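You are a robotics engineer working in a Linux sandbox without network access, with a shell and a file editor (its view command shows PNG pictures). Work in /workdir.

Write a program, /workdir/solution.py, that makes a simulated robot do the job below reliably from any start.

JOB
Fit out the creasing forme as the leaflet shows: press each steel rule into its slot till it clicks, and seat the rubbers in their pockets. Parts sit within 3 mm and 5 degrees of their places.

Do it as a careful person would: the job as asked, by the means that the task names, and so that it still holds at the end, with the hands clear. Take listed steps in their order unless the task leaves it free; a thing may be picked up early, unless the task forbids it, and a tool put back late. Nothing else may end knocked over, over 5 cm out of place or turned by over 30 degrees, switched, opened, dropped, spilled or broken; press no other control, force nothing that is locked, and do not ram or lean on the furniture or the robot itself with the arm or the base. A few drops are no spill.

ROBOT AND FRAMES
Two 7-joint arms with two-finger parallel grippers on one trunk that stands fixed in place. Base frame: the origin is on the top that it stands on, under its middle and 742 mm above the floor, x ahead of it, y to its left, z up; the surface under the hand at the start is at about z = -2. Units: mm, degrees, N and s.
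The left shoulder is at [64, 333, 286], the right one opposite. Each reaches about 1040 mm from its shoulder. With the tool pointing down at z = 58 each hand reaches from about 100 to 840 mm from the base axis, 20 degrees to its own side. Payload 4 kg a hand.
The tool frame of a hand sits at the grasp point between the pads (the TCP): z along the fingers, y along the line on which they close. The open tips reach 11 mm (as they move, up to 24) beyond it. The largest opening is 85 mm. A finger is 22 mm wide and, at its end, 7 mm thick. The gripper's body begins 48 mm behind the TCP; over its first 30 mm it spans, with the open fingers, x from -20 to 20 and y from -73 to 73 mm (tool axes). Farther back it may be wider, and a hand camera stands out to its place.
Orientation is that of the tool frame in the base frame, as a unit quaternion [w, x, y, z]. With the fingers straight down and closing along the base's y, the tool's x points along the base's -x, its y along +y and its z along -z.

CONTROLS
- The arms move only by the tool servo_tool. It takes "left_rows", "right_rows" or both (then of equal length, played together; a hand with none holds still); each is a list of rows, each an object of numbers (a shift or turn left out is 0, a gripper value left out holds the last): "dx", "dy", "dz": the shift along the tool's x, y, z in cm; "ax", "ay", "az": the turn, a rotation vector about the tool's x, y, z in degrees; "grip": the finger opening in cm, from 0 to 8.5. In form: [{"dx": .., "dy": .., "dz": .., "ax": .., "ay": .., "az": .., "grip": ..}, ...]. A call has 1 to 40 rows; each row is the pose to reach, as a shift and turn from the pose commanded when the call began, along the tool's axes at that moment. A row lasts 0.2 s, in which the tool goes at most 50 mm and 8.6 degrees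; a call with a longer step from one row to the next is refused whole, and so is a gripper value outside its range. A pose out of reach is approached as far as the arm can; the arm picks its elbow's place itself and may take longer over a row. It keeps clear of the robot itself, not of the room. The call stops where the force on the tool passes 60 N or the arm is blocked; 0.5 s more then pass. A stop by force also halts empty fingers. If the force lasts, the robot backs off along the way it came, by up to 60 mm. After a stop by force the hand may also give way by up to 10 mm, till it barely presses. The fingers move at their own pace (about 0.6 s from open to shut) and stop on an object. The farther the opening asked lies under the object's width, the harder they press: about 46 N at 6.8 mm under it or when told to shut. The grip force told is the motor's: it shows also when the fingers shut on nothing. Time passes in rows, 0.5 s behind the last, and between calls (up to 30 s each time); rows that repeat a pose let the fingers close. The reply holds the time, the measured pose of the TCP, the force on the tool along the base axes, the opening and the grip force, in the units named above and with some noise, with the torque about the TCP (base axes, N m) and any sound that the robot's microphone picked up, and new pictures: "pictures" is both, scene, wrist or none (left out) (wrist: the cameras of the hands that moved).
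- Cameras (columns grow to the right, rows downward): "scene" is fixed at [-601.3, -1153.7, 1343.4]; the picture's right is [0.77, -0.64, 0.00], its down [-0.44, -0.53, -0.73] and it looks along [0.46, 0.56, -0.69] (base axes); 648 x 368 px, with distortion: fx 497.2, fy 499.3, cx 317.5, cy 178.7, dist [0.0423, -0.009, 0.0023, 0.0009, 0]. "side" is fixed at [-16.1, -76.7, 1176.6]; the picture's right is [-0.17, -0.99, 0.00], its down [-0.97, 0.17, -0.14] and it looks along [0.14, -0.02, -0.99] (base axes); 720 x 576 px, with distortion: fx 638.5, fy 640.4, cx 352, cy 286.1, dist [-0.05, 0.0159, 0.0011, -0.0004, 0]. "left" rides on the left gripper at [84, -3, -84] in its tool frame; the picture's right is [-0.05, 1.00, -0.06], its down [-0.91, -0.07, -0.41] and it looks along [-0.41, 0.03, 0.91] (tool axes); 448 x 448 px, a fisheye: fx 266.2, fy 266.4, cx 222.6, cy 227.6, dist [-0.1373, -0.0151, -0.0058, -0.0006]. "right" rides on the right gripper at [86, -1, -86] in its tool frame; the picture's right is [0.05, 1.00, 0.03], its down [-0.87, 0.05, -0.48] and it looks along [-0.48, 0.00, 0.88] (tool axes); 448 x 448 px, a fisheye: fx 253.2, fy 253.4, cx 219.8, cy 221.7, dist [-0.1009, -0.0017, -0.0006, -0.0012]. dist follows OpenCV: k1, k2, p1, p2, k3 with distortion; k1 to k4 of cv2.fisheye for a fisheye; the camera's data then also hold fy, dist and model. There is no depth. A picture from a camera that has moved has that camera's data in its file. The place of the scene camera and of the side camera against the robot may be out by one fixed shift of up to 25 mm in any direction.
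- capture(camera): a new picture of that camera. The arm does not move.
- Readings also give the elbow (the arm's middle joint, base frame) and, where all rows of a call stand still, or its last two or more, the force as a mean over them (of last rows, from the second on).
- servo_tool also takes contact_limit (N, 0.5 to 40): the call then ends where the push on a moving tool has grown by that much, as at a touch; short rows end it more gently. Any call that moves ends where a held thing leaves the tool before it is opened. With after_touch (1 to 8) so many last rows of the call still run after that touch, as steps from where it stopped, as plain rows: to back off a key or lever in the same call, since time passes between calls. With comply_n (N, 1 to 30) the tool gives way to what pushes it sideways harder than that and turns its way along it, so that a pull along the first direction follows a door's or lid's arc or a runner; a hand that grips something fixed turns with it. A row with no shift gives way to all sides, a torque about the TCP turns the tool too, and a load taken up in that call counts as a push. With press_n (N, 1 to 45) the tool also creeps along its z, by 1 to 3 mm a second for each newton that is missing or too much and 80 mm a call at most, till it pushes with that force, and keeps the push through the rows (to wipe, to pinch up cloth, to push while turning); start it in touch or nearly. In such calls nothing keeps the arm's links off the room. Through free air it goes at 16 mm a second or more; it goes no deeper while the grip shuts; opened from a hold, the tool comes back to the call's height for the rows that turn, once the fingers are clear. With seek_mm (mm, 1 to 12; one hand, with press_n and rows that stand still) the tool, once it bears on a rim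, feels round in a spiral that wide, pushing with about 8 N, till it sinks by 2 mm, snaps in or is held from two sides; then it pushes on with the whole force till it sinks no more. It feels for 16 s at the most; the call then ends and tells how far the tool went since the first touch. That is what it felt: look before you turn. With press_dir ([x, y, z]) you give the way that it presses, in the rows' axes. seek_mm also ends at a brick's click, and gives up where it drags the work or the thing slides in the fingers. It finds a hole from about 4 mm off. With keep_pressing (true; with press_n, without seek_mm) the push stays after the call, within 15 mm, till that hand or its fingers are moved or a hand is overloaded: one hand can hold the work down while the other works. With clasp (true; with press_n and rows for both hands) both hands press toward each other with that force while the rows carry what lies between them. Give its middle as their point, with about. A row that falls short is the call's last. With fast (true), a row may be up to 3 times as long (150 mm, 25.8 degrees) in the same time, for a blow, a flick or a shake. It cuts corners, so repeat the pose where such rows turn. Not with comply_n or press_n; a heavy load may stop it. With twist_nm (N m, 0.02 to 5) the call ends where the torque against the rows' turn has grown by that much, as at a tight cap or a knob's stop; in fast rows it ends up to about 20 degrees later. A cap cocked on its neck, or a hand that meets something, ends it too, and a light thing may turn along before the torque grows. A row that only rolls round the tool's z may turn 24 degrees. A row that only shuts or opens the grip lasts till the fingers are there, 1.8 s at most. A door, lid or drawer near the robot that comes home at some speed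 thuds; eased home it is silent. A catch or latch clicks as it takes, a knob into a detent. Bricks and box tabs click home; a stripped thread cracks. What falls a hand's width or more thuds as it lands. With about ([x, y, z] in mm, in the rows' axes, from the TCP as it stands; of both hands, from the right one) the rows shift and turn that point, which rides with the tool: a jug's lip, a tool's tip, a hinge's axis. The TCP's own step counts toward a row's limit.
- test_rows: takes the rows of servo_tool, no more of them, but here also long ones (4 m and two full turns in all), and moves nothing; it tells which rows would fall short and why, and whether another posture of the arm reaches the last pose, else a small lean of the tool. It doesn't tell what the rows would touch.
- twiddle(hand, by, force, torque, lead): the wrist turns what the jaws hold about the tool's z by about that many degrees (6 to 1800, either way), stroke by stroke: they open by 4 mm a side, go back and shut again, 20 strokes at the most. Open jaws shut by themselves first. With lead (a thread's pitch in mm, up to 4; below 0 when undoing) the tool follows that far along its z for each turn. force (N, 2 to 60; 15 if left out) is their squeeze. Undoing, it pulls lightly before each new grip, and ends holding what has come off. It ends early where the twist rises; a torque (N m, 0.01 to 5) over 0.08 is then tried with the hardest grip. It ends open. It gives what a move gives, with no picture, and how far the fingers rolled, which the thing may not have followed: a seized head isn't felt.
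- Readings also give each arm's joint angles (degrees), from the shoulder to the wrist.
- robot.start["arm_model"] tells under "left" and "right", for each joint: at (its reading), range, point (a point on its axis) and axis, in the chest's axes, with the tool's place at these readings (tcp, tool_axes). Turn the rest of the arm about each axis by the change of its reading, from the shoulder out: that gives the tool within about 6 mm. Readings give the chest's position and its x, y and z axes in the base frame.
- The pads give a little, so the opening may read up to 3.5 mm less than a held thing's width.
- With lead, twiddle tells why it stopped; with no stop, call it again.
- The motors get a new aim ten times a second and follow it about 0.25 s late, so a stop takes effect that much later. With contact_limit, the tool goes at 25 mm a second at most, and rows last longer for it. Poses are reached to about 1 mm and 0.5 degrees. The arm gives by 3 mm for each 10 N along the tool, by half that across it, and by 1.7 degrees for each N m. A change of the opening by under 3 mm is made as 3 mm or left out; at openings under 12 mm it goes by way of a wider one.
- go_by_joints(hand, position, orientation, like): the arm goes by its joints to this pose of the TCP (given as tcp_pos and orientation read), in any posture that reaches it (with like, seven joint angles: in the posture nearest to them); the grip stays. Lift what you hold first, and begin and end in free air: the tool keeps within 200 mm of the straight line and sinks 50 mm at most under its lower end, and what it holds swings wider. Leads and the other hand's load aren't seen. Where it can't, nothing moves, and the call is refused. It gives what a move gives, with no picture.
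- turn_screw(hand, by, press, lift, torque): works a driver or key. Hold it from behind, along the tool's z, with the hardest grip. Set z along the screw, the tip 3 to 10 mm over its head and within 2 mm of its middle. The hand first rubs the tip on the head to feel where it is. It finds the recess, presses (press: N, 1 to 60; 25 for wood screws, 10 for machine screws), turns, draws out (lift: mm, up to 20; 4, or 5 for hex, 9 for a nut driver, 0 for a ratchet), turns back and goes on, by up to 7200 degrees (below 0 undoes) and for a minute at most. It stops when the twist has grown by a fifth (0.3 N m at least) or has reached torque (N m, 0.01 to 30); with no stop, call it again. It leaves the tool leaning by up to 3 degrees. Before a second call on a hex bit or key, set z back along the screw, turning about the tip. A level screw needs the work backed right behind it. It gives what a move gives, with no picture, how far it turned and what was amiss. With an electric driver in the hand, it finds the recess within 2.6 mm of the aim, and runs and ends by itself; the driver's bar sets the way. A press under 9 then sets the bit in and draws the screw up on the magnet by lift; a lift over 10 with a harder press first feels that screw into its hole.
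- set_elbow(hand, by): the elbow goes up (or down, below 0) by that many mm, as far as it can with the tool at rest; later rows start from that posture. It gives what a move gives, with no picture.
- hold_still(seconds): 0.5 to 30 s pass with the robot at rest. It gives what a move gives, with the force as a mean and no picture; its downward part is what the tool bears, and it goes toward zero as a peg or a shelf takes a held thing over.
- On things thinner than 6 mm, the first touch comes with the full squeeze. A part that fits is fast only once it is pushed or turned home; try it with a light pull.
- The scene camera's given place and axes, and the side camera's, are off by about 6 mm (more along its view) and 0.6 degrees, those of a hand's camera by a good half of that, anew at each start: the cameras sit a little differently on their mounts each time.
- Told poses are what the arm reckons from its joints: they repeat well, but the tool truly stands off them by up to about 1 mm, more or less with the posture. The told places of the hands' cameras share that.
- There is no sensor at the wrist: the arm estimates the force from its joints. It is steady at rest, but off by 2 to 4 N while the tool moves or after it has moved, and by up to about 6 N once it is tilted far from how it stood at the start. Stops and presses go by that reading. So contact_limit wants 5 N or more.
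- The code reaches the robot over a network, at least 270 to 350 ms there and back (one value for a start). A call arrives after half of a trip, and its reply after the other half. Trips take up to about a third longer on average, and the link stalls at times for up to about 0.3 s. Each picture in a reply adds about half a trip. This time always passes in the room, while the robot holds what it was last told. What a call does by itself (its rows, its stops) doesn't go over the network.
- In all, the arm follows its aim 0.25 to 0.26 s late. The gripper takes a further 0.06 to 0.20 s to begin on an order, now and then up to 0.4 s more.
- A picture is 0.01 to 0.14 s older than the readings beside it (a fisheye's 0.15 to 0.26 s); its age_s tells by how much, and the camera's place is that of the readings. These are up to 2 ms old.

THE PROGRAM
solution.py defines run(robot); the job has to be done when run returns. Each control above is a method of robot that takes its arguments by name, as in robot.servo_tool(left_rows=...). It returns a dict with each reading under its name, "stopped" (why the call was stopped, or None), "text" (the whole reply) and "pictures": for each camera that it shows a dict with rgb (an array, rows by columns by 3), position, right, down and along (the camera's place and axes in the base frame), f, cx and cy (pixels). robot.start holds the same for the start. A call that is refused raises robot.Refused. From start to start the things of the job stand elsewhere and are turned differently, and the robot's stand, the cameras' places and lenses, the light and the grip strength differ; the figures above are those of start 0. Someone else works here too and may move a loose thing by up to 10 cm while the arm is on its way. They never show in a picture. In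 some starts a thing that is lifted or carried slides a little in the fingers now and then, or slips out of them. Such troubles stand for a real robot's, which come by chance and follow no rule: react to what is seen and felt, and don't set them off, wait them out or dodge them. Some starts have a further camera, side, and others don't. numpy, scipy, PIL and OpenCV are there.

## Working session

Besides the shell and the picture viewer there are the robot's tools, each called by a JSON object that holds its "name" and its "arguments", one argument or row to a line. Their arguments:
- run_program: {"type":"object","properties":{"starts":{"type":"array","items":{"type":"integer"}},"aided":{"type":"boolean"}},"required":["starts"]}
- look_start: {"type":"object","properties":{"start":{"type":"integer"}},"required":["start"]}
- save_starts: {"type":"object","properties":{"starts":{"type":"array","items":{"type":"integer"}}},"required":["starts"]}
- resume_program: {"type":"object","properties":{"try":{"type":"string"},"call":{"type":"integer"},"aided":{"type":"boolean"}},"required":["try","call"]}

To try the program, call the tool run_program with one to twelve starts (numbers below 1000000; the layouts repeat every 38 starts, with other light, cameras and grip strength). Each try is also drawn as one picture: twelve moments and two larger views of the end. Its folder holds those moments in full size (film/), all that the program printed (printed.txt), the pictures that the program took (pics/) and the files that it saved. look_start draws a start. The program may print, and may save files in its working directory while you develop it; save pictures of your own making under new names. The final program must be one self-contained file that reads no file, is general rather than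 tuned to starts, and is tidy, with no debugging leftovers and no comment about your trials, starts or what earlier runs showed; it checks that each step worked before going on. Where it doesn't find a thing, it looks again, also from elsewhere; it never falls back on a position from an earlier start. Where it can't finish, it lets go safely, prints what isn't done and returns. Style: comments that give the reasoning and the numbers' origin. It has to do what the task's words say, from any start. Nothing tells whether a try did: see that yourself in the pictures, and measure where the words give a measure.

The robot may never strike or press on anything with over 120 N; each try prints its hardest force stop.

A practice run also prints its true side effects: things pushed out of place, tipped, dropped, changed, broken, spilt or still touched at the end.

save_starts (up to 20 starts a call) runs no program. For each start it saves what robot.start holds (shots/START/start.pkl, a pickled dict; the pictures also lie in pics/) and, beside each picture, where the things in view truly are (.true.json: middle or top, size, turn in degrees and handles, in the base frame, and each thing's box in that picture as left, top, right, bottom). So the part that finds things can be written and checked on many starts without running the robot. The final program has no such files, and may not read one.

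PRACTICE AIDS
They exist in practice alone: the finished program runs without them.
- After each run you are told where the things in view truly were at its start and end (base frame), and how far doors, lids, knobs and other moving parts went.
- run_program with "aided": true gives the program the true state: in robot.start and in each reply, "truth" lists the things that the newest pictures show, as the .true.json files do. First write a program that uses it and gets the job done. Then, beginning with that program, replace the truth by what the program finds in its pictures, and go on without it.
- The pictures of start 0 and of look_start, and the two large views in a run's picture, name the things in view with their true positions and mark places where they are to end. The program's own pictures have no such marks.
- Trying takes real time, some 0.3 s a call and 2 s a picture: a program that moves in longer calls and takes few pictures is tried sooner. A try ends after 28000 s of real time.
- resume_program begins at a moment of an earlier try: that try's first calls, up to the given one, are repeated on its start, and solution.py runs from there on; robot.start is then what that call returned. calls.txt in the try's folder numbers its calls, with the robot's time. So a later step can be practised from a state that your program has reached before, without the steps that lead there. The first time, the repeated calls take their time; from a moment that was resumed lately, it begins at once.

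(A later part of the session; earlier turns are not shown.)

```bash
cd /workdir && cat src/e_arm.py dbg.py
```

```text
# The robot's fixed parts, measured in its pictures: both arm columns with their shoulders and
# foot plates, and the camera mast's foot, bracket and pole. A wall keeps arms from reaching round
# the back of the mast, where they would be caught.
FIXTURES = [Rod([0, 0, -40], [0, 0, 30], 57), Box([-5, 0, 80], np.eye(3), [170, 56, 70]),
            Rod([5, 0, 110], [-175, 0, 950], 22), Box([-574, 0, 425], turn([0, -12, 0]), [1000, 60, 2000])]
for column_y in (330, -330):
    FIXTURES += [Rod([60, column_y, -40], [60, column_y, 200], 47),
                 Box([60, column_y, -10], np.eye(3), [100, 100, 24])]
SHOULDERS = {side: Rod((SHOULDER - 35 * UP) @ mirror, SHOULDER @ mirror, 66)
             for side, mirror in MIRROR.items()}
PARKED = np.array([-76.0, 12, 0, 66, 0, 102, 0])  # swung out to its own side, the hand 450 mm up


def finger_balls(opening):
    """Balls (x, y, z, radius in the tool frame) that fill out the ends of both fingers."""
    half, tip = opening / 2, tip_reach(opening)
    balls = [(x, half + 3.5, tip - 3, 3.5) for x in (-8.5, -3, 3, 8.5)]
    balls += [(x, half + 7, tip - back, 7) for x in (-4.5, 4.5) for back in (14, 24, 34)]
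    return np.array([(x, sign * y, z, r) for x, y, z, r in balls for sign in (1, -1)])


def hand_balls(opening):
    """The same for finger links, palm, wrist and the two cameras on it."""
    half, tip = opening / 2, tip_reach(opening)
    pairs = [(0, half + 7, tip - 28, 12), (0, half + 20, tip - 55, 18), (0, 44 + half / 4, -57, 18),
             (0, 47, -85, 18), (0, 18, -68, 20), (55, 22, -160, 24)]
    balls = [(x, sign * y, z, r) for x, y, z, r in pairs for sign in (1, -1)]
    balls += [(0, 0, -112, 42), (-20, 0, -100, 33), (0, 0, -155, 46), (0, 0, -205, 45), (0, 0, -260, 48),
              (0, 0, -WRIST_TO_TCP, 56), (90, 0, -96, 26), (58, 0, -108, 16)]
    return np.array(balls)


def hand_boxes(position, axes, opening):
    """Fingers and palm, as they stand in the way of the hand's own camera or of the other hand."""
    tip, half = tip_reach(opening), opening / 2
    parts = [((0, sign * (half + 7), tip - 30), (23, 15, 60)) for sign in (1, -1)]
    parts += [((0, 0, tip - 85), (40, 150, 90))]
    return [Box(position + axes @ centre, axes, size) for centre, size in parts]


def body(side, joints):
    """An arm as an obstacle to the other one."""
    elbow, wrist, tcp, _ = forward(side, joints)
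    return [SHOULDERS[side], Rod(SHOULDER @ MIRROR[side], elbow, 55),
            Rod(elbow, wrist, 55), Rod(wrist, tcp + 0.25 * (wrist - tcp), 105)]


def clearance(balls, position, axes, obstacles):
    """Least distance from balls that ride on a tool pose (or rows of poses) to obstacles."""
    centres = np.asarray(position)[..., None, :] + balls[:, :3] @ np.swapaxes(axes, -1, -2)
    return np.min([(thing.distance(centres) - balls[:, 3]).min(-1) for thing in obstacles], 0)


class Arm:
    """One arm with its hand and camera. Its owner supplies the room's obstacles."""

    def __init__(self, robot, side, cell):
        self.robot, self.side, self.cell = robot, side, cell
        self.mount = np.zeros(6)
        self.forme = None  # the forme as this arm reckons it, once its camera is calibrated
        self.aim = None
        self.parked = False
        self.load = []  # balls that fill out the part that was last gripped
        self.clicked = False  # set by any click heard in this arm's replies
        self.note(robot.start)

    def note(self, reply):
        """Takes in the readings. The aim is kept only while the tool really stands there."""
        w, x, y, z = reply[self.side + "_orientation"]
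        self.position = np.array(reply[self.side + "_tcp_pos"])
        self.axes = Rotation.from_quat([x, y, z, w]).as_matrix()
        self.joints = np.array(reply[self.side + "_joint angles"])
        self.force = np.array(reply[self.side + "_ft_force"])
        self.opening = max(reply[self.side + "_finger_gap"], 0.0)
        # The motor also shows its force when the fingers are shut on nothing.
        self.holds = reply[self.side + "_grip_force"] > 5 and self.opening > 1
        self.clicked |= any(sound in str(reply.get("heard")) for sound in ("snap", "click"))
        if self.aim is None or reply["stopped"] or not self.is_at(*self.aim, 1.0, 0.5):
            self.aim = self.position, self.axes
        debug_reply(self, reply)
        return reply

    def is_at(self, position, axes, mm, degrees):
        return norm(self.position - position) < mm and norm(turn_of(self.axes.T @ axes)) < degrees

    def play(self, rows, **options):
        return self.note(self.robot.servo_tool(**{self.side + "_rows": rows}, **options))

    def move(self, position, axes=None, step=20.0, **options):
        """Goes straight to a pose, by step mm in each row."""
        start, start_axes = self.aim
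        axes = start_axes if axes is None else axes
        shift, swing = (position - start) @ start_axes, turn_of(start_axes.T @ axes)
        count = int(np.clip(np.ceil(max(norm(shift) / step, norm(swing) / 6)), 1, 40))
        whole = np.r_[shift / 10, swing]
        rows = [dict(zip(("dx", "dy", "dz", "ax", "ay", "az"), (whole * k / count).tolist()))
                for k in range(1, count + 1)]
        self.aim, self.parked = (np.array(position, float), axes), False
        return self.play(rows, **options)

    def settle(self, position, axes, step=20.0, **options):
        """Goes straight to a pose and makes sure of it: falling short isn't told as a stop."""
        for _ in range(3):
            if self.move(position, axes, step, **options)["stopped"]:
                raise Trouble("the hand met something on its way")
            if self.is_at(position, axes, 1.0, 0.5):
                return
        if not self.is_at(position, axes, 2.0, 1.2):
            raise Trouble("the arm falls short of a pose")

    def grip(self, opening):
        self.play([{"grip": float(np.clip(opening / 10, 0, 8.5))}] * 2)

    def touch(self, position, axes=None):
        """Creeps towards a pose, and tells whether something was met on the way."""
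        return bool(self.move(position, axes, 1.0, contact_limit=6)["stopped"])

    def press(self, force, **options):
        """Pushes straight down, however the tool leans."""
        self.aim = None
        self.play([{}] * 5, press_n=force, press_dir=(-self.axes[2]).tolist(), **options)

    def bear(self, force):
        """Shifts the motors' aim so that the tool bears straight down with about this force.

        The arm gives by 0.2 mm/N sideways and 0.4 mm/N or more upwards, but not squarely: a plain
        push also leans on the slot's wall with a quarter of its force, which jams a rule.
        """
        shift = (self.force - force * UP) * [0.2, 0.2, 0.4] @ self.axes / 10
        self.aim = None
        self.play([dict(zip(("dx", "dy", "dz"), (shift * k / 3).tolist())) for k in (1, 2, 3, 3, 3)])

    def ease(self):
        """A push leaves the motors' aim deep under the tool; the next move would start from there."""
        self.press(3)

    def release(self, opening):
        """Lets go of a part that stands on something. A sideways strain would fling the fingers at it."""
        for _ in range(5):
            if norm(self.force[:2]) > 3:
                self.bear(3)
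        self.grip(opening)
        self.move(self.position + 60 * UP, step=31)

    def back_off(self):
        """Takes the fingertips straight up, well over all that lies on the bench."""
        self.aim = self.position, self.axes
        self.move(np.r_[self.position[:2], max(self.position[2], self.cell.low_things().top + 75)], step=10)

    def look(self):
        reply = self.robot.capture(camera=self.side)
        debug_picture(self, reply)
        return View(reply["pictures"][self.side], hand_boxes(self.position, self.axes, self.opening)).correct(self.mount)

    def room_around(self, joints, balls, room):
        """Least distance of this arm, at rows of joint angles, from the robot and the room."""
        elbow, wrist, tcp, axes = forward(self.side, joints)
        hand = clearance(balls, tcp, axes, room + FIXTURES + [SHOULDERS[self.side]])
        shoulder = SHOULDER @ MIRROR[self.side]
        links = np.stack([shoulder + t * (elbow - shoulder) for t in (0.4, 0.6, 0.8, 1.0)]
                         + [elbow + t * (wrist - elbow) for t in (0.25, 0.5, 0.75)])
        arm = np.min([thing.distance(links) for thing in room + FIXTURES[:4]], (0, 1)) - 65
        return np.minimum(hand, arm)

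    def posture_for(self, positions, axes, opening, carried_from=None):
        """The easiest posture that serves all positions: (cost, joints at the first) or None.

        The way there counts for more if a part is carried along it, from the given joint angles.
        """
        joints = np.array([postures(self.side, position, axes) for position in positions])
        slack = joint_room(joints).min(0)
        usable = (slack.min(1) > 2) & (np.ptp(joints, axis=0).max(1) < 75)
        if not usable.any():
            return None
        joints, slack = joints[:, usable], slack[usable]
        room = self.cell.tall_things() + body(OTHER[self.side], PARKED)
        free = self.room_around(joints, hand_balls(opening), room).min(0)
        cost = (np.maximum(0, 1 - slack / [25, 15, 25, 10, 25, 15, 25]) ** 2).sum(1) * 3
        cost += 6 * np.maximum(0, 1 - free / 35) ** 2 + (SWIVEL[usable] / 70) ** 2
        # A straight shoulder or wrist makes the joints spin for a small move of the tool.
        cost += np.maximum(0, 1 - abs(joints[..., [1, 5]]).min(0) / 18).sum(1) * 2
        way = joints[0] - self.joints if carried_from is None else 2.5 * (joints[0] - carried_from)
        cost += (abs(way) / ([300] * 6 + [600])).max(1) + abs(joints[0, :, 2]) / 300
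        cost[free < 4] = np.inf
        best = cost.argmin()
        return (cost[best], joints[0, best]) if np.isfinite(cost[best]) else None

    def go_easiest(self, choices, hover=0.0):
        """Goes over the easiest of several (cost, position, axes), and tells which pose that is."""
        best = np.inf, None, None
        for cost, position, axes in sorted(choices, key=lambda choice: choice[0]):
            found = cost < best[0] and self.posture_for([position + hover * UP, position], axes, self.opening)
            if found and cost + found[0] < best[0]:
                best = cost + found[0], found[1], (position, axes)
        if best[1] is None:
            raise Trouble("a place is out of reach")
        self.travel(best[1])
        return best[2]

    def route(self, goal):
        """Joint angles to pass through so that hand and load stay clear of everything."""
        tips = [(0, sign * (self.opening / 2 + 4), tip_reach(self.opening) - 6, 13) for sign in (1, -1)]
        balls = np.vstack([hand_balls(self.opening), *tips, *(self.load if self.holds else [])])
        other = self.cell.arms[OTHER[self.side]]
        rooms = self.cell.tall_things() + body(other.side, other.joints), [self.cell.low_things()]
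        # The way needn't be any clearer than its ends are.
        margins = [min(20, self.room_around(np.array([self.joints, goal]), balls, room).min() - 3) for room in rooms]
        # The robot refuses postures at the very ends of its joints.
        least, most = np.min([JOINT_MIN + 6, self.joints, goal], 0), np.max([JOINT_MAX - 6, self.joints, goal], 0)

        def corners(vias):
            return [self.joints, *np.clip(vias.reshape(2, 7), least, most), goal]

        def merit(vias):
            """Above zero for a clear way, and the higher the shorter and lower the hand's path is."""
            ends = corners(vias)
            path = np.vstack([np.linspace(a, b, int(abs(b - a).max() / 3) + 2) for a, b in zip(ends, ends[1:])])
            lack = sum(np.maximum(margin - self.room_around(path, balls, room), 0).sum()
                       for margin, room in zip(margins, rooms))
            tcp = forward(self.side, path)[2]
            effort = norm(np.diff(tcp, axis=0)).sum() + 2 * tcp[:, 2].max() + 3 * len(path)
            return 1e4 * (lack == 0) - 5 * lack - effort

        def raised(joints, share):
            """Part of the way to an upright upper arm with the hand hanging high."""
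            high = joints * [1, 0, 1, 0, 1, 0, 1] + [0, 0, 0, 80, 0, 95 * np.sign(joints[5]), 0]
            return joints + share * (high - joints)
        shares = sorted(itertools.product((0, 0.06, 0.2, 0.5, 1), repeat=2), key=sum)
        plain = np.array([np.r_[raised(self.joints, first), raised(goal, second)] for first, second in shares])
        for vias in plain[:9 if self.holds else None]:
            if merit(vias) > 0:
                debug("route", *shares[np.flatnonzero((plain == vias).all(1))[0]], 0, np.array(margins))
                return corners(vias)
        scattered = np.repeat(plain, 12, 0) + np.random.default_rng(0).normal(0, 25, (12 * len(plain), 14))
        vias, best = narrow_in(lambda rows: [merit(row) for row in rows],
                               np.vstack([plain, scattered, np.tile(PARKED, 2)]), 12, 5)
        debug("route searched", best - 1e4, 1, np.array(margins), max(map(merit, plain)) - 1e4, self.holds)
        if best < 0:
            raise Trouble("no clear way for the arm")
        return corners(vias)

    def travel(self, goal):
        """Goes to a posture by the joints, in legs on which the tool keeps near a straight line."""
        corners = self.route(goal)
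        self.parked = False
        for start, end in zip(corners, corners[1:]):
            if abs(end - start).max() > 1:
                self.leg(start, end)

    def leg(self, start, end):
        """One stretch of a route, halved while it curves or while the robot won't take it."""
        _, _, path, axes = forward(self.side, np.linspace(start, end, 13))
        off_line = Rod(path[0], path[-1] + 1e-3, 0).distance(path).max()
        if off_line < 90 and path[:, 2].min() > min(path[0, 2], path[-1, 2]) - 30:
            try:
                return self.go_by_joints(path[-1], axes[-1], end)
            except self.robot.Refused:
                debug("REFUSED", path[-1], start, end)
                if abs(end - start).max() < 15:  # so short a way is the same by the tool's rows
                    return self.settle(path[-1], axes[-1], 15)
        self.leg(start, (start + end) / 2)
        self.leg((start + end) / 2, end)

    def go_by_joints(self, position, axes, joints):
        x, y, z, w = Rotation.from_matrix(axes).as_quat().tolist()
        reply = self.robot.go_by_joints(hand=self.side, position=position.tolist(),
                                        orientation=[w, x, y, z], like=joints.tolist())
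        self.aim = position, axes
        if self.note(reply)["stopped"] or not self.is_at(position, axes, 8, 4):
            raise Trouble("the arm was stopped on its way")
        if abs(self.joints - joints).max() > 25: debug("OTHER POSTURE", joints, self.joints)
import pickle as _pk, time as _time, inspect as _insp, sys as _sys
np.set_printoptions(precision=2,suppress=True,linewidth=200)
_PICS=[];_N=[-2]
import builtins as _b,os as _os
_LOG=None if _os.environ.get('OFFLINE') else open('log.txt','w')
def _log(*a): _b.print(*a,file=_LOG,flush=True)
def print(*a):
    _log(*(('!!',) if _LOG else ()),*a)
    if _LOG: _b.print(*a)
def debug(*a): _log('#',*a)
def _who():
    f=_sys._getframe(2);o=[]
    while f and len(o)<3:
        if f.f_code.co_name not in('note','play','look','<module>','run','<listcomp>','_run_code','_run_module_as_main'): o.append(f.f_code.co_name)
        f=f.f_back
    return '<'.join(o)
def debug_reply(arm,r):
    _N[0]+=1
    _log(' ',_N[0],r['clock'],arm.side[0],_who(),arm.position,'y%.1f t%.0f'%(yaw_of(arm.axes[:,0]),np.degrees(np.arccos(min(1,-arm.axes[2,2])))),'g',arm.opening,round(r[arm.side+'_grip_force']),'F',np.round(r[arm.side+'_ft_force']).astype(int),(r['stopped'] or '')[:70],r.get('heard') or '')
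def debug_picture(arm,r):
    _N[0]+=1
    p=dict(r['pictures'][arm.side]);p['rgb']=cv2.imencode('.png',p['rgb'])[1];T=r.get('truth')
    _PICS.append(dict(screens=[_bx(b) for b in hand_boxes(arm.position,arm.axes,arm.opening)],side=arm.side,pic=p,mount=arm.mount.copy(),who=_who(),position=arm.position,axes=arm.axes,opening=arm.opening,forme=None if arm.forme is None else arm.forme.pose,truth=T,call=_N[0]))
    s=''
    for t in T or []:
        d=(np.array(t['centre'])-arm.position)@arm.axes
        if norm(d-[0,0,24])<30: s+=' HELD %s %s yaw %.0f tilt %s'%(t['name'][:5],d,wrap(t['yaw']-yaw_of(arm.axes[:,0]),90),t['tilt'])
    _log(' ',_N[0],'picture',len(_PICS)-1,_who(),s)
def debug_dump(robot): _pk.dump(dict(pics=_PICS,start=robot.start),open('log.pkl','wb'))
_STATES={}
def _bx(b): return (b.centre,b.axes,b.size,b.kind)
def _state(c): return dict(arms={s:(a.mount,a.forme and a.forme.pose,a.parked) for s,a in c.arms.items()},forme=c.forme.pose,leaflet=[_bx(b) for b in c.leaflet],sighted=[(_bx(b),v) for b,v in c.sighted.items()],emptied=set(c.emptied),filled={k:_bx(b) for k,b in c.filled.items()})
def debug_state(c): _STATES[_N[0]]=_state(c);_log('# STATE',_N[0])
def debug_dump(robot): _pk.dump(dict(pics=_PICS,start=robot.start,states=_STATES),open('log.pkl','wb'))
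def debug_restore(c,S):
    for s,(m,f,p) in S['arms'].items(): a=c.arms[s];a.mount=m;a.forme=None if f is None else Forme(f);a.parked=bool(abs(a.joints-PARKED).max()<10)
    c.forme=Forme(S['forme']);c.leaflet=[Box(*b) for b in S['leaflet']];c.sighted={Box(*b):v for b,v in S['sighted']};c.emptied=set(S['emptied']);c.filled={k:Box(*b) for k,b in S['filled'].items()}
```

```bash
cd /workdir && cat src/f_cell.py src/g_plan.py
```

```text
# ---------------------------------------------------------------- knowing the bench

# Where the left hand looks from 450 mm up; the right one does so in mirror image.
FIRST_LOOKS = [(360, 380), (130, 150), (470, 60)]
FURTHER_LOOKS = [(700, 330), (780, 60), (200, 520), (520, 540), (300, 200), (560, 200), (40, 60)]

# A waiting part, the thing that tells its place (its rack, or itself) and its slot in that rack.
Offer = collections.namedtuple("Offer", "part thing slot")


class Cell:
    """What is known of the bench, and the looking and feeling that find it out."""

    def __init__(self, robot):
        self.robot = robot
        self.arms = {side: Arm(robot, side, self) for side in MIRROR}
        self.forme = self.leaflet = None
        self.sighted = {}  # each rack or loose part: (places it was seen from, how coarsely at best)
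        self.emptied = set()  # racks' slots that hold no rule any more
        self.filled = {}  # each finished seat: its part
        self.last_seen = {}  # each kind: where a part of it last got away

    def tall_things(self):
        """Until the leaflet is found, it may stand anywhere ahead."""
        if self.leaflet is None:
            return [Box([950, 0, 0], np.eye(3), [1400, 3000, 600])]
        top = Box([0, 0, self.forme.table - 50], np.eye(3), [4000, 4000, 100])
        return self.leaflet + self.forme.surroundings() + [top]

    def low_things(self):
        """A slab over all that lies on the bench: racked and seated rules end 33 mm above it."""
        return Box([0, 0, self.forme.table if self.forme else 5], np.eye(3), [4000, 4000, 66])

    def things(self, kind):
        """Those of a kind that were seen closely or from two places or more, the surest first."""
        votes = {box: len(places) + 9 * (coarseness == 0)
                 for box, (places, coarseness) in self.sighted.items() if box.kind == kind}
        count = 1 if kind in RACK_SIZE else len(self.free_seats(kind))
        return sorted((box for box in votes if votes[box] > 1), key=votes.get, reverse=True)[:count]

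    def free_seats(self, kind):
        return [seat for seat in SEATS[kind] if seat not in self.filled]

    def racks(self):
        return [rack for name in RACK_SIZE for rack in self.things(name)]

    def rack_slots(self, kind):
        return [Offer(rule, rack, (kind, number)) for rack in self.racks()
                for number, rule in enumerate(racked_rules(rack)) if rule.kind == kind]

    def offers(self, kind):
        """The parts of a kind that wait to be fitted."""
        racked = [offer for offer in self.rack_slots(kind) if offer.slot not in self.emptied]
        return [Offer(part, part, None) for part in self.things(kind)] + racked

    def lacks(self, kind):
        return len(self.offers(kind)) < len(self.free_seats(kind))

    def screens(self, forme, part=None):
        """The known things that may hide a part from a camera."""
        return self.leaflet + forme.boxes() + [box for box in self.filled.values() if box is not part]

    def neighbours(self, part, reach=200):
        """All that a hand at this part could meet."""
        boxes = self.screens(self.forme) + self.racks() + FIXTURES
        boxes += [offer.part for kind in SEATS for offer in self.offers(kind)
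                  if norm(offer.part.centre - part.centre) > 5]
        return [box for box in boxes if box.distance(part.centre) < reach] + self.tall_things()[-1:]

    def record(self, arm, box, places=frozenset(), coarseness=0.0):
        """Adds a sighting, by default a close and sure one. The finest one gives the pose."""
        box = box.moved((self.forme.table - arm.forme.table) * UP)
        for old in [old for old in self.sighted if old.kind == box.kind]:
            if norm(old.centre - box.centre) < 11:
                old_places, old_coarseness = self.sighted.pop(old)
                places = places | old_places
                if old_coarseness < coarseness:
                    box, coarseness = old, old_coarseness
        if self.forme.bench().is_under(box.centre):
            self.sighted[box] = places, coarseness

    def forget(self, kind):
        self.sighted = {box: votes for box, votes in self.sighted.items() if box.kind != kind}

    def take_in(self, arm, views, finders=(spot_racks, spot_rubbers)):
        for view, finder in itertools.product(views, finders):
            for box, share in finder(view, arm.forme, self.screens(arm.forme)):
                coarseness = view.grain(box.centre, box.axes.T[:2]).max() / share ** 3
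                self.record(arm, box, {tuple(np.round(view.place / 30))}, coarseness)

    def make_room_for(self, arm):
        other = self.arms[OTHER[arm.side]]
        if not other.parked:
            other.travel(PARKED)
            other.parked = True

    def look_at(self, arm, point, distance, yaws=range(0, 360, 45), pitches=(15, 30, 45, 0, -15)):
        """A picture with the point in its free upper part; at a pitch of 15 it is from right above."""
        sight = np.array([84, 0, -84]) + distance * np.array([-0.26, 0, 0.97])
        turns = [(abs(pitch - pitches[0]) / 15, tool_axes(yaw, pitch)) for yaw in yaws for pitch in pitches]
        try:
            self.make_room_for(arm)
            arm.go_easiest([(cost, point - axes @ sight, axes) for cost, axes in turns])
        except (Trouble, self.robot.Refused) as trouble:
            debug("no view", point, trouble)
            return []
        if arm.opening < 80:
            arm.grip(85)
        return [arm.look()]

    def look_round(self, spot, distance):
        """An arm and its pictures of a spot: from above, and from aside in two directions."""
        point = np.r_[spot[:2], self.forme.table + 15]
        for arm in self.ready_arms(point):
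            views = self.look_at(arm, point, distance)
            if views:
                outwards = yaw_of(point - SHOULDER @ MIRROR[arm.side])
                for yaws in (np.array([45, 25, 70, -135]), np.array([-45, -25, -70, 135])):
                    views += self.look_at(arm, point, distance, outwards + yaws, (45, -15))
            if len(views) > 1:
                return arm, views
        return None, []

    def look_over(self, arm, places):
        return [view for x, y in places
                for view in self.look_at(arm, np.array([x, y, 0.0]) @ MIRROR[arm.side], 450)]

    def feel_height(self, arm, spots, yaw=0.0):
        """Touches one of the spots with the shut fingertips, best at that yaw; tells how far up it is."""
        self.make_room_for(arm)
        arm.grip(0)
        position, axes = arm.go_easiest([(pitch / 5 + abs(wrap(swing, 180)) / 90, *poking(spot, yaw + swing, pitch))
                                         for spot in spots for swing in range(0, 360, 45) for pitch in (0, 20, 40)], 65)
        arm.settle(position + 12 * UP, axes)
        if not arm.touch(position - 12 * UP, axes):
            raise Trouble("the fingers don't meet the forme")
        rise = arm.position[2] - position[2]
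        arm.move(position + 65 * UP, axes)
        return rise

    def tune(self, arm, views):
        """Calibrates a hand's camera on the forme; cameras are poor at height, so that is felt."""
        outwards = yaw_of(self.forme.origin - SHOULDER @ MIRROR[arm.side])
        for y, distance, yaw, pitch in ((60, 230, -110, 0), (-60, 200, 0, 0), (0, 260, 0, 35), (0, 200, 110, 0)):
            views += self.look_at(arm, self.forme.point(0, y), distance, outwards + yaw + np.array([0, -20, 20]),
                                  pitch + np.array([0, 15, -15, -50]))
        seen = calibrate(views, self.forme, 8)[1]
        height = seen.origin[2] + self.feel_height(arm, [seen.point(-88, 60), seen.point(88, -40)])
        arm.mount, arm.forme = calibrate(views, Forme(np.r_[seen.pose[:2], height, seen.pose[3:]]), 0.01)
        debug("FORME", arm.side, arm.forme.pose, arm.forme.scale, height - seen.pose[2])

    def survey(self):
        """Finds forme and leaflet from high up, calibrates both hands, and notes the parts."""
        fixed = [View(picture) for name, picture in self.robot.start["pictures"].items() if name not in MIRROR]
        views = {side: [] for side in MIRROR}
        for arm in self.arms.values():
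            arm.move(np.r_[arm.position[:2], max(arm.position[2], 400)], step=40)
        for places in (FIRST_LOOKS, FURTHER_LOOKS):
            for side, arm in self.arms.items():
                if arm.forme:
                    continue
                views[side] += self.look_over(arm, places)
                if self.leaflet is None:
                    fits = [(len(forme.measure(view, 1.5)[0]), forme) for view in views[side] + fixed
                            for forme in [spot_forme(view)] if forme]
                    self.forme = max(fits, key=lambda fit: fit[0], default=(0, None))[1]
                    self.leaflet = self.forme and find_leaflet(views[side] + fixed, self.forme)
                if self.leaflet is None:
                    continue
                try:
                    self.tune(arm, views[side])
                except (Trouble, self.robot.Refused) as trouble:
                    print(f"The {side} hand isn't ready yet: {trouble}")
                    arm.back_off()
                    continue
                if len(self.ready_arms()) == 1:
                    self.forme = arm.forme
                views[side] = [view.correct(arm.mount) for view in views[side]]
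                self.leaflet = find_leaflet(views[side], arm.forme) or self.leaflet
                self.take_in(arm, views[side])
        if not self.ready_arms():
            raise Trouble("the forme and its leaflet weren't found")

    def ready_arms(self, near=None):
        arms = [arm for arm in self.arms.values() if arm.forme]
        return arms if near is None else sorted(
            arms, key=lambda arm: abs(norm((near - SHOULDER @ MIRROR[arm.side])[:2]) - 420) + 100 * arm.parked)

    def note_fallen(self, arm, part):
        """Cameras are poor at height, so a part that seems close to its support is put on it."""
        tops = [box.top for box in arm.forme.boxes() + self.racks() if box.is_under(part.centre)]
        gap = max(tops, default=arm.forme.table) - (2 * part.centre[2] - part.top)
        self.record(arm, part.moved(gap * UP if abs(gap) < 5 else 0))

    def note_rubber(self, arm, rubber):
        """A rubber that was seen closely is either done, well within the job's limits, or loose."""
        for seat in self.free_seats(rubber.kind):
            home = arm.forme.seated(rubber.kind, seat)
            if is_home(rubber, home):
                self.filled[seat] = home
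                return
        self.note_fallen(arm, rubber)

    def look_for_rubber(self, kind, spot, may_follow=True):
        """How a rubber lies shows only in pictures centred on it, so one further off is followed."""
        arm, views = self.look_round(spot, 200)
        if not views:
            return
        known = [Box(box.centre, box.axes, box.size + 5)
                 for box in [*self.things(kind), *self.filled.values()] if box.kind == kind]
        screens = self.screens(arm.forme) + self.racks()
        found = {rubber: norm((rubber.centre - spot)[:2])
                 for rubber in fallen_rubbers(views, arm.forme, kind, screens, known + self.leaflet)}
        for rubber in sorted(found, key=found.get):
            if found[rubber] < 40:
                self.note_rubber(arm, rubber)
            elif found[rubber] < 160 and may_follow and self.lacks(kind):
                self.look_for_rubber(kind, rubber.centre, False)

    def look_for_rule(self, kind, spot, hunch=None):
        """Either the rack was moved, or a rule that has left it is neither fitted nor in sight.

        A faint or far sighting is only a hunch, until a closer look bears it out.
        """
        arm, views = self.look_round(spot, 190 if hunch else 220)
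        if not views:
            return
        self.take_in(arm, views, [spot_racks])
        racked = len(SEATS[kind]) - sum(slot[0] == kind for slot in self.emptied)
        if racked + len(self.things(kind)) >= len(self.free_seats(kind)):
            return
        known = [offer.part for other in RULES for offer in self.offers(other)]
        known += [part for part in self.filled.values() if part.kind in RULES]
        empty = [offer for offer in self.rack_slots(kind) if offer.slot in self.emptied]
        slots = [offer.part for offer in empty] + [arm.forme.seated(kind, seat) for seat in self.free_seats(kind)]
        rule, sureness = fallen_rule(views, arm.forme, kind, spot, known, slots)
        borne_out = hunch and norm(rule.centre - hunch.centre) < 5
        if sureness > (0.85 if borne_out else 1) and norm((rule.centre - spot)[:2]) < 80:
            self.note_fallen(arm, rule)
        elif sureness > 0.75 and not hunch:
            self.look_for_rule(kind, rule.centre, rule)

    def search(self, kind, near=None):
        """Looks at a spot, and then from more and more places until no part of a kind is missing."""
        look_closely = self.look_for_rule if kind in RULES else self.look_for_rubber
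        if near is not None:
            self.last_seen[kind] = np.r_[near[:2], self.forme.table]
            look_closely(kind, near)
        middle = self.last_seen.get(kind, self.forme.origin)
        mesh = (160 * (i * heading(0) + j * heading(60)) for i in range(-8, 9) for j in range(-8, 9))
        spots = [middle + step for step in sorted(mesh, key=norm) if self.forme.bench().is_under(middle + step)]
        first = 0 if near is None else 7  # that spot and the ring round it
        for spot in spots[1:first]:
            if self.lacks(kind):
                look_closely(kind, spot)
        for arm, place in itertools.product(self.ready_arms(middle), FURTHER_LOOKS + FIRST_LOOKS):
            if self.lacks(kind):
                self.take_in(arm, self.look_over(arm, [place]))
        for spot in spots[first:]:
            if self.lacks(kind):
                look_closely(kind, spot)

    def stands_proud(self, kind, seat):
        """Whether a rubber is felt to rest on its pocket's rim, which lifts its top by 1.5 mm or more."""
        for arm in self.ready_arms(self.filled[seat].centre):
            home = arm.forme.seated(kind, seat)
            try:
                rise = self.feel_height(arm, [np.r_[home.centre[:2], home.top]], home.yaw)
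                debug("FELT", seat, rise)
                return rise > 1.3
            except (Trouble, self.robot.Refused):
                arm.back_off()
        return False

    def inspect_rubbers(self):
        """Measures the seated rubbers by eye and by touch; one that is off counts as not done again."""
        arm, views = self.look_round(self.forme.origin, 250)
        for seat, part in list(self.filled.items()) if views else []:
            if part.kind in RUBBERS:
                home = arm.forme.seated(part.kind, seat)
                rubber, share = fit_outline(views, home, self.screens(arm.forme, part), (4, 2, 2), True)
                debug("INSPECT", seat, share, home.local(rubber.centre), turn_of(home.axes.T @ rubber.axes))
                if share < 0.55 or not is_home(rubber.levelled(), home):
                    del self.filled[seat]
                    self.search(part.kind, home.centre)
                if seat in self.filled and self.stands_proud(part.kind, seat):
                    del self.filled[seat]
                    self.record(arm, rubber)


# ---------------------------------------------------------------- choosing a grip

HOVER = 60.0  # lifts a part's foot well over all that lies on the bench
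DETOUR = 12.0  # the cost of setting a rubber down on the way, as much as that of a very poor grip


class Grip:
    """One way to hold a part, coming from the side that a roll by `quarter` degrees brings up.

    At a yaw of 90 or 270 degrees the hand takes the part by its ends.
    """

    def __init__(self, part, quarter, yaw, pitch, roll, shift, slack):
        self.kind, self.size = part.kind, part.size
        self.quarter, self.yaw, self.pitch, self.roll = quarter, yaw, pitch, roll
        side = Box(np.zeros(3), np.eye(3), part.size).rolled(quarter)
        self.width, breadth = side.size[[0, 1] if yaw % 180 else [1, 0]]
        self.opening = self.width + slack
        self.height = side.size[2]
        # Only a rubber that stood upright sits squarely enough in the fingers for its pocket.
        self.serves_seat = quarter == 0 if part.kind in RULES else abs(part.axes[2, 2]) > 0.99
        self.pinch = part.kind in RULES and quarter % 180 != 0  # of a flat rule's edges, by touch
        # The tips stay 3 mm over the board when the part is home; a tumbled rubber needs half of that.
        sunk = (SLOT_DEPTH if part.kind in RULES else POCKET_DEPTH) / SIZE[part.kind][2]
        self.depth = 0 if self.pinch else self.height * (1 - sunk) - (3 if abs(part.axes[2, 2]) > 0.7 else 1.5)
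        point = (self.height / 2 - self.depth) * UP + shift * heading(yaw)
        # A rolled hand rights the part between its pads as it lifts it.
        self.picking, self.holding = (tuple(side.axes @ value for value in tips_at(point, yaw, pitch, lean, self.width))
                                      for lean in (roll, 0))
        shares = np.linspace(-0.475, 0.475, 20)
        face = (shares[:, None, None] * breadth * heading(yaw) + shares[:, None] * self.height * UP) @ side.axes.T
        x, _, z = np.moveaxis((face - self.holding[0]) @ self.holding[1], -1, 0)
        area = np.mean((abs(x) < 11) & (z < tip_reach(self.width) + 2 * self.pinch)) * breadth * self.height
        area *= 8 if self.pinch else 1  # sharp edges bite into the pads
        # Little of the pads on the part is a weak hold, a lean towards the camera spoils its view,
        # and a roll twists the part where it stands.
        self.cost = ((120 / area if area > 18 else np.inf) + max(pitch / 18, -pitch / 9) + abs(shift) / (20 if self.pinch else 8)
                     + abs(roll) / (2 if part.kind in RULES else 4) + 18 / slack)
        if part.kind in RUBBERS and not self.serves_seat:
            self.cost += DETOUR * (2 if quarter % 180 else 1)

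    def pose(self, part, picking=False):
        """The tool's pose for a pose of the part."""
        position, axes = self.picking if picking else self.holding
        return part.centre + part.axes @ position, part.axes @ axes

    def load(self):
        """Balls in the tool frame that fill out the held part."""
        line = np.linspace(-0.5, 0.5, 5)[:, None] * [self.size[0] - 12, 0, 0]
        return np.c_[(line - self.holding[0]) @ self.holding[1], np.full(5, 14)]

    def crowding_at(self, part, neighbours):
        """The fingers need room both open and shut; in a pinch they may sink further than planned."""
        return crowding(self.pose(part, True), neighbours, self.opening + 2 * self.pinch, self.width)

    def part_in(self, arm):
        """The part's pose where an arm holds it."""
        axes = arm.axes @ self.holding[1].T
        return Box(arm.position - axes @ self.holding[0], axes, self.size, self.kind)


def crowding(pose, neighbours, *openings):
    """A cost for how near fingers and hand come to other things; endless if they would touch."""
    fingers = clearance(np.vstack([*map(finger_balls, openings)]), *pose, neighbours)
    hand = fingers > 0.3 and clearance(hand_balls(openings[0]), *pose, neighbours)
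    return np.inf if hand < 2 else max(0.0, 2.5 - fingers) * 1.5 + max(0.0, 1 - hand / 8)


def ways_to_grip(part):
    """Rows of quarter, yaw, pitch, roll, shift along the pads, and slack of the opening."""
    pitches, length = (0, 10, 20, 30, 45, -10, -20, -30), part.size[0]
    if part.kind in RUBBERS:
        # A rubber on its side is righted on its way: the hand leans one way first, then the other.
        # Without room for that, it is first lifted out as it lies.
        quarters = [quarter for quarter, least in ((0, -0.3), (180, -0.3), (90, 0.5), (270, 0.5))
                    if part.rolled(quarter).axes[2, 2] > least]
        shifts = (length / 2 - 3) * np.array([0, 0.5, -0.5, 1, -1])
        return [*itertools.product(quarters, (0, 180), (*pitches, 60), (0, 10, -10, 20, -20), shifts, (12, 6)),
                *itertools.product(quarters, (90, 270), (*pitches, 60), [0], (0, 3, -3, 6, -6, 10, -10), (12, 6))]
    if abs(part.axes[2, 0]) > 0.7:  # a rule on its end is taken beside its foot, for the other hand
        return itertools.product([180], (0, 180), (90, 70, -90, -70), [0], (length / 2 - 14, 14 - length / 2), [12])
    quarter = max((0, 90, 180, 270), key=lambda angle: part.rolled(angle).axes[2, 2])
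    if quarter % 180 == 0:
        return itertools.product([quarter], (0, 180), pitches, (0, 3, -3, 6, -6, 9, -9, 13, -13), [0], [12])
    # A flat rule is pinched by its ends or near one of them, which leaves its middle to the other
    # hand. The hand leans so that one corner of each pad is lowest, 10 mm from the pad's middle.
    # That corner has to meet the rule's edge: if it is beyond the rule, the pad rides up onto it.
    corners = [(yaw, sign * (length / 2 - inset)) for yaw in (0, 180) for sign in (1, -1) for inset in (5, 11, 18)]
    corners += [(yaw, corner) for yaw in (90, 270) for corner in (6, 0, -6) if length < 72]
    return [(quarter, yaw, pitch, 0, corner + 10 * np.sign(pitch), slack)
            for yaw, corner in corners for pitch in (8, -8, 20) for slack in (10, 6)]


def grips_for(part, ways, neighbours):
    """The grips for which there is room where the part is, as (cost, grip), cheapest first."""
    grips = [grip for grip in (Grip(part, *way) for way in ways) if np.isfinite(grip.cost)]
    rated = [(grip.cost + grip.crowding_at(part, neighbours), grip) for grip in grips]
    return sorted((choice for choice in rated if np.isfinite(choice[0])), key=lambda choice: choice[0])


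def reach_for(arm, pose, opening, carried_from=None):
    """(Cost, joints) to hover over a pose and go down to it, or None."""
    return arm.posture_for([pose[0] + HOVER * UP, pose[0]], pose[1], opening, carried_from)


def easiest_seat(cell, arm, grip, carried_from=None):
    """For a part in this grip: (cost, joints over the seat, seat, half turn or none), or None."""
    choices = []
    for seat in cell.free_seats(grip.kind):
        home = arm.forme.seated(grip.kind, seat)
        # A loose part on the forme is taken first, so it is the one in the hand by then.
        neighbours = [box for box in cell.neighbours(home) if box not in cell.things(grip.kind)]
        for flip in (0, 180):
            pose = grip.pose(home.moved(0, flip).rolled(grip.quarter))
            cost = crowding(pose, neighbours, grip.width + 5)
            found = np.isfinite(cost) and reach_for(arm, pose, grip.opening, carried_from)
            if found:
                choices.append((cost + found[0], found[1], seat, flip))
    return min(choices, key=lambda choice: choice[0], default=None)


def counter_grips(rule, held):
    """The grips on a rule's top edge that one hand's fingers leave to the other hand."""
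    ways = itertools.product([0], (0, 180), (0, 30), [0], (0, 6, -6, 12, -12), (26, 12))
    return grips_for(rule, ways, hand_boxes(*held.pose(rule), held.width))


def onward_cost(cell, arm, grip, part, joints):
    """What it costs to get a gripped part to a seat, to the other hand or onto the bench."""
    if part.kind in RULES and not grip.serves_seat:
        return min((cost for cost, _ in counter_grips(part, grip)), default=np.inf)
    if not grip.serves_seat:
        return 0.0
    found = easiest_seat(cell, arm, grip, joints)
    return found[0] if found else np.inf if part.kind in RULES else DETOUR


def plan_pick(cell, part, penalty):
    """The easiest (cost, arm, grip, joints over the part) that leads on to a free seat, or None."""
    best = None
    grips = grips_for(part, ways_to_grip(part), cell.neighbours(part))
    for (cost, grip), arm in itertools.product(grips, cell.ready_arms()):
        bound = best[0] - 0.5 if best else np.inf
        cost += 0.5 * arm.parked + penalty(part, arm, grip)
        pick = cost < bound and reach_for(arm, grip.pose(part, True), grip.opening)
        if not pick or cost + pick[0] >= bound:
            continue
        cost += pick[0] + onward_cost(cell, arm, grip, part, pick[1])
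        if cost < bound + 0.5:
            best = cost, arm, grip, pick[1]
    return best


def plan_hand_over(cell, giver, held, taker):
    """The taker's grip on a rule, the giver's joints, and the taker's 12 cm short of the rule."""
    rule, best = held.part_in(giver), (np.inf, None, None, None)
    tried = set()
    for cost, grip in counter_grips(rule, held):
        seat = (grip.yaw, grip.pitch) not in tried and easiest_seat(cell, taker, grip)
        tried.add((grip.yaw, grip.pitch))
        position, axes = grip.pose(rule)
        offset, turned = (position - giver.position) @ giver.axes, giver.axes.T @ axes
        # Both hands reach these low places between the shoulders in many directions.
        for axes, place in itertools.product(Rotation.random(300, random_state=0).as_matrix() if seat else [],
                                             np.array([[300, 0, 130], [380, 0, 170], [330, 0, 260]])):
            if max(axes[2, 2], (axes @ turned)[2, 2]) > 0.2:
                continue
            at, other = place + axes @ offset, axes @ turned
            gives = giver.posture_for([place, place - 100 * axes[:, 2]], axes, held.opening)
            takes = gives and taker.posture_for([at - 120 * other[:, 2], at], other, grip.opening)
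            total = cost + seat[0] + gives[0] + takes[0] + place[2] / 100 if takes else np.inf
            if total < best[0] and taker.room_around(takes[1], hand_balls(14), body(giver.side, gives[1])) > 0:
                best = total, grip, gives[1], takes[1]
    debug("HAND-OVER", best[0], best[1] and (best[1].yaw, best[1].pitch, best[1].holding[0]), best[2:])
    if best[1] is None:
        raise Trouble("the hands find no way to pass a rule")
    return best[1:]


def plan_setting_aside(cell, arm, grip):
    """Rows of cost, position and axes for the tool that stand its rubber on an open bit of bench."""
    neighbours = cell.neighbours(grip.part_in(arm), np.inf)
    spots = np.array([cell.forme.point(x, y, -BOARD_THICKNESS)
                      for x in range(-240, 161, 40) for y in range(-440, 441, 40)])
    room = np.min([thing.distance(spots) for thing in neighbours if thing.top > cell.forme.table + 1], 0)
    stretch = norm((spots - SHOULDER @ MIRROR[arm.side])[:, :2])
    costs = np.maximum(100 - room, 0) / 10 + abs(stretch - 420) / 100 + norm(spots - arm.position) / 300
    poses = [(costs[n], grip.pose(Box(spots[n] + grip.height / 2 * UP, about_z(yaw), grip.size).rolled(-grip.quarter)))
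             for n in costs.argsort()[:12] for yaw in range(0, 360, 45)]
    return [(cost + crowding(pose, neighbours, grip.opening), *pose) for cost, pose in poses]


def plan_drag(cell, part, failed):
    """The shift that best takes a part to where a grip fits, or the next best after failed ones."""
    lying, neighbours = part.resting(), cell.neighbours(part)
    foot = np.r_[part.centre[:2], 2 * part.centre[2] - part.top]
    rim = [(x, y, 0) for x in np.linspace(-0.5, 0.5, 9) for y in (-0.5, 0, 0.5)]
    rim = foot + 3 * UP + (rim * lying.size) @ lying.axes.T * [1, 1, 0]
    walls = [box for box in neighbours if box.top > foot[2] + 3] + cell.leaflet
    choices = []
    for yaw, length in itertools.product(range(0, 360, 30), (10, 20, 35, 55, 85, 120)):
        shift = length * heading(part.yaw + yaw)
        path = rim + np.linspace(0, shift, length // 2)[:, None]
        room = np.min([wall.distance(path) for wall in walls], (0, 2))
        blocked = room.min() < min(room[0], 2) - 1
        falls = min(box.distance(foot + shift) for box in neighbours) > 4
        nearer = norm(foot - cell.forme.origin) - norm(foot + shift - cell.forme.origin)
        choices.append((20 * blocked + 2 * falls + length / 60 - min(room[-1], 25) / 4 - nearer / 100, shift))
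    shifts = [shift for _, shift in sorted(choices, key=lambda choice: choice[0])]
    grips = [grip for _, grip in grips_for(part, ways_to_grip(part), cell.tall_things()[-1:])]
    useful = (shift for shift in shifts[:24]
              if any(np.isfinite(grip.crowding_at(part.moved(shift), neighbours)) for grip in grips))
    return next(itertools.islice(itertools.chain(useful, shifts), failed, None))
```

```bash
cd /workdir && cat lg.py sm.py x6.py xb.sh ed.py vc.py; for s in 40 18 19 21; do echo == $s; grep -n '!!' runs/031_start$s/log.txt; done
```

```text
import sys,re
# lg.py run from to [filter]
r=sys.argv[1];a,b=int(sys.argv[2]),int(sys.argv[3]);flt=sys.argv[4] if sys.argv[4:] else None;n=0
for l in open(f'runs/{r}/log.txt'):
    m=re.match(r'\s+(-?\d+) ',l)
    if m: n=int(m.group(1))
    if not a<=n<=b or l.startswith('# route 0 0 0') or l.startswith('# STATE'): continue
    if flt and not re.search(flt,l): continue
    l=re.sub(r'\s+',' ',l).replace('[ ','[').replace(' ]',']').replace('<fit_one','').replace('<do_step','').replace('<fill_a_seat','').replace('<fit_all','')
    l=re.sub(r'stopped( in row \d+)? \(\w+ hand\):','STOP',l);l=re.sub(r'STOP the force on the tool changed.*','TOUCH',l)
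    if m: l=re.sub(r'^ (\d+) [\d.]+ ',r'\1 ',l)
    elif flt: l='%d %s'%(n,l)
    print(l.strip()[:150])
import sys,re
# one-line history of setbacks
AB={'TEST drop':'DROP','a part slipped as it was lifted':'slip','the fingers missed a part':'miss','the other hand missed a rule':'homiss',"a part isn't where it was":'notthere','the hand met something on its way':'met',"a rule doesn't click, so it is taken to be upside down":'noclick','the arm was stopped on its way':'stopped',"a part didn't get into its seat":'noseat',"a rubber wasn't felt to sink into its pocket":'nosink'}
for r in sys.argv[1:]:
    n=0;o=[]
    for l in open(f'runs/{r}/log.txt'):
        m=re.match(r'\s+(-?\d+) ',l)
        if m: n=int(m.group(1))
        if l.startswith('!!'):
            m=re.match(r'!! Setback with a (\w+) \w+: (.*)',l)
            if m: s=AB.get(m.group(2),m.group(2));o.append(('\n  %s '%m.group(1) if s=='DROP' else '')+'%d:%s'%(n,s))
            else: o.append('%d:%s'%(n,l[3:].strip()))
        elif l.startswith('# TEST'): o.append('%d:%s'%(n,l[7:].strip()[:50]))
        elif re.match('# (DRAG|REFUSED|OTHER)',l): o.append('%d:%s'%(n,l.split()[1].lower()))
    print(r,' '.join(o))
_put=Job.put;_fill=Job.fill_a_seat;_last=[None];TRIES=12
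def _test_put(self,arm,grip):
    key=len(self.cell.filled)
    if key!=_last[0]:
        _last[0]=key;rng=np.random.default_rng(int(abs(self.cell.forme.yaw*10))+key)
        goal=easiest_seat(self.cell,arm,grip,arm.joints)[1];C=arm.route(goal);t=rng.uniform(0.03,1)
        n=[abs(b-a).max() for a,b in zip(C,C[1:])];left=t*sum(n)
        for a,b,k in zip(C,C[1:],n):
            if k>1 and left>0: arm.leg(a,a+(b-a)*min(1,left/k))
            left-=k
        arm.grip(arm.opening+10)
        raise Trouble('TEST drop')
    _put(self,arm,grip);debug('TEST ok',grip.kind)
def _test_fill(self,kind):
    try: _fill(self,kind)
    except Trouble as e:
        debug('TEST FAILED',kind,e);c=self.cell;self.let_go()
        if kind in RULES:
            for b in [b for b in c.sighted if b.kind==kind]: del c.sighted[b]
        for s in c.free_seats(kind): c.filled[s]=Box([0,0,-999],np.eye(3),[1,1,1])
Job.put=_test_put;Job.fill_a_seat=_test_fill
def print(*a): _log('!!',*a)
cat src/a_geom.py dbg.py src/[b-z]*.py state.py $1 > solution.py; python3 -m py_compile solution.py
import glob
def _find(a):
    F=[f for f in sorted(glob.glob('src/*.py')) for _ in range(open(f).read().count(a))]
    assert len(F)==1,(a,F);return F[0]
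def sub(*x):
    a,b=x[-2:];f=_find(a);s=open(f).read();open(f,'w').write(s.replace(a,b))
def between(*x):
    a,b,new=x[-3:];f=_find(a);s=open(f).read();i=s.index(a);j=s.index(b,i+1) if b else len(s);open(f,'w').write(s[:i]+new+s[j:])
from off import *
# vc.py cols n crop run:call,call ... -> the first n pictures after each call (upper middle crop)
cols,n,h=map(int,sys.argv[1:4]);ims=[]
for a in sys.argv[4:]:
    r,cs=a.split(':');P=pickle.load(open(f'runs/{r}/log.pkl','rb'))['pics']
    for c in cs.split(','):
        for p in [p for p in P if p['call']>=int(c)][:n]:
            im=bgr(cv2.imdecode(p['pic']['rgb'],1));y0=max(0,(180 if 'look_at' in p['who'] else 250)-h//2);y0=min(y0,448-h)
            ims.append(label(im[y0:y0+h,224-h//2:224+h//2].copy(),r[9:]+':%d'%p['call']))
cv2.imwrite('v/a.png',mont(ims,cols))
== 40
420:!! Setback with a red rubber: the fingers missed a part
738:!! All rules are clicked in and all rubbers seated.
== 18
397:!! Setback with a red rubber: the fingers missed a part
667:!! All rules are clicked in and all rubbers seated.
== 19
374:!! Setback with a red rubber: the fingers missed a part
694:!! All rules are clicked in and all rubbers seated.
== 21
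453:!! Setback with a red rubber: the fingers missed a part
676:!! All rules are clicked in and all rubbers seated.
```

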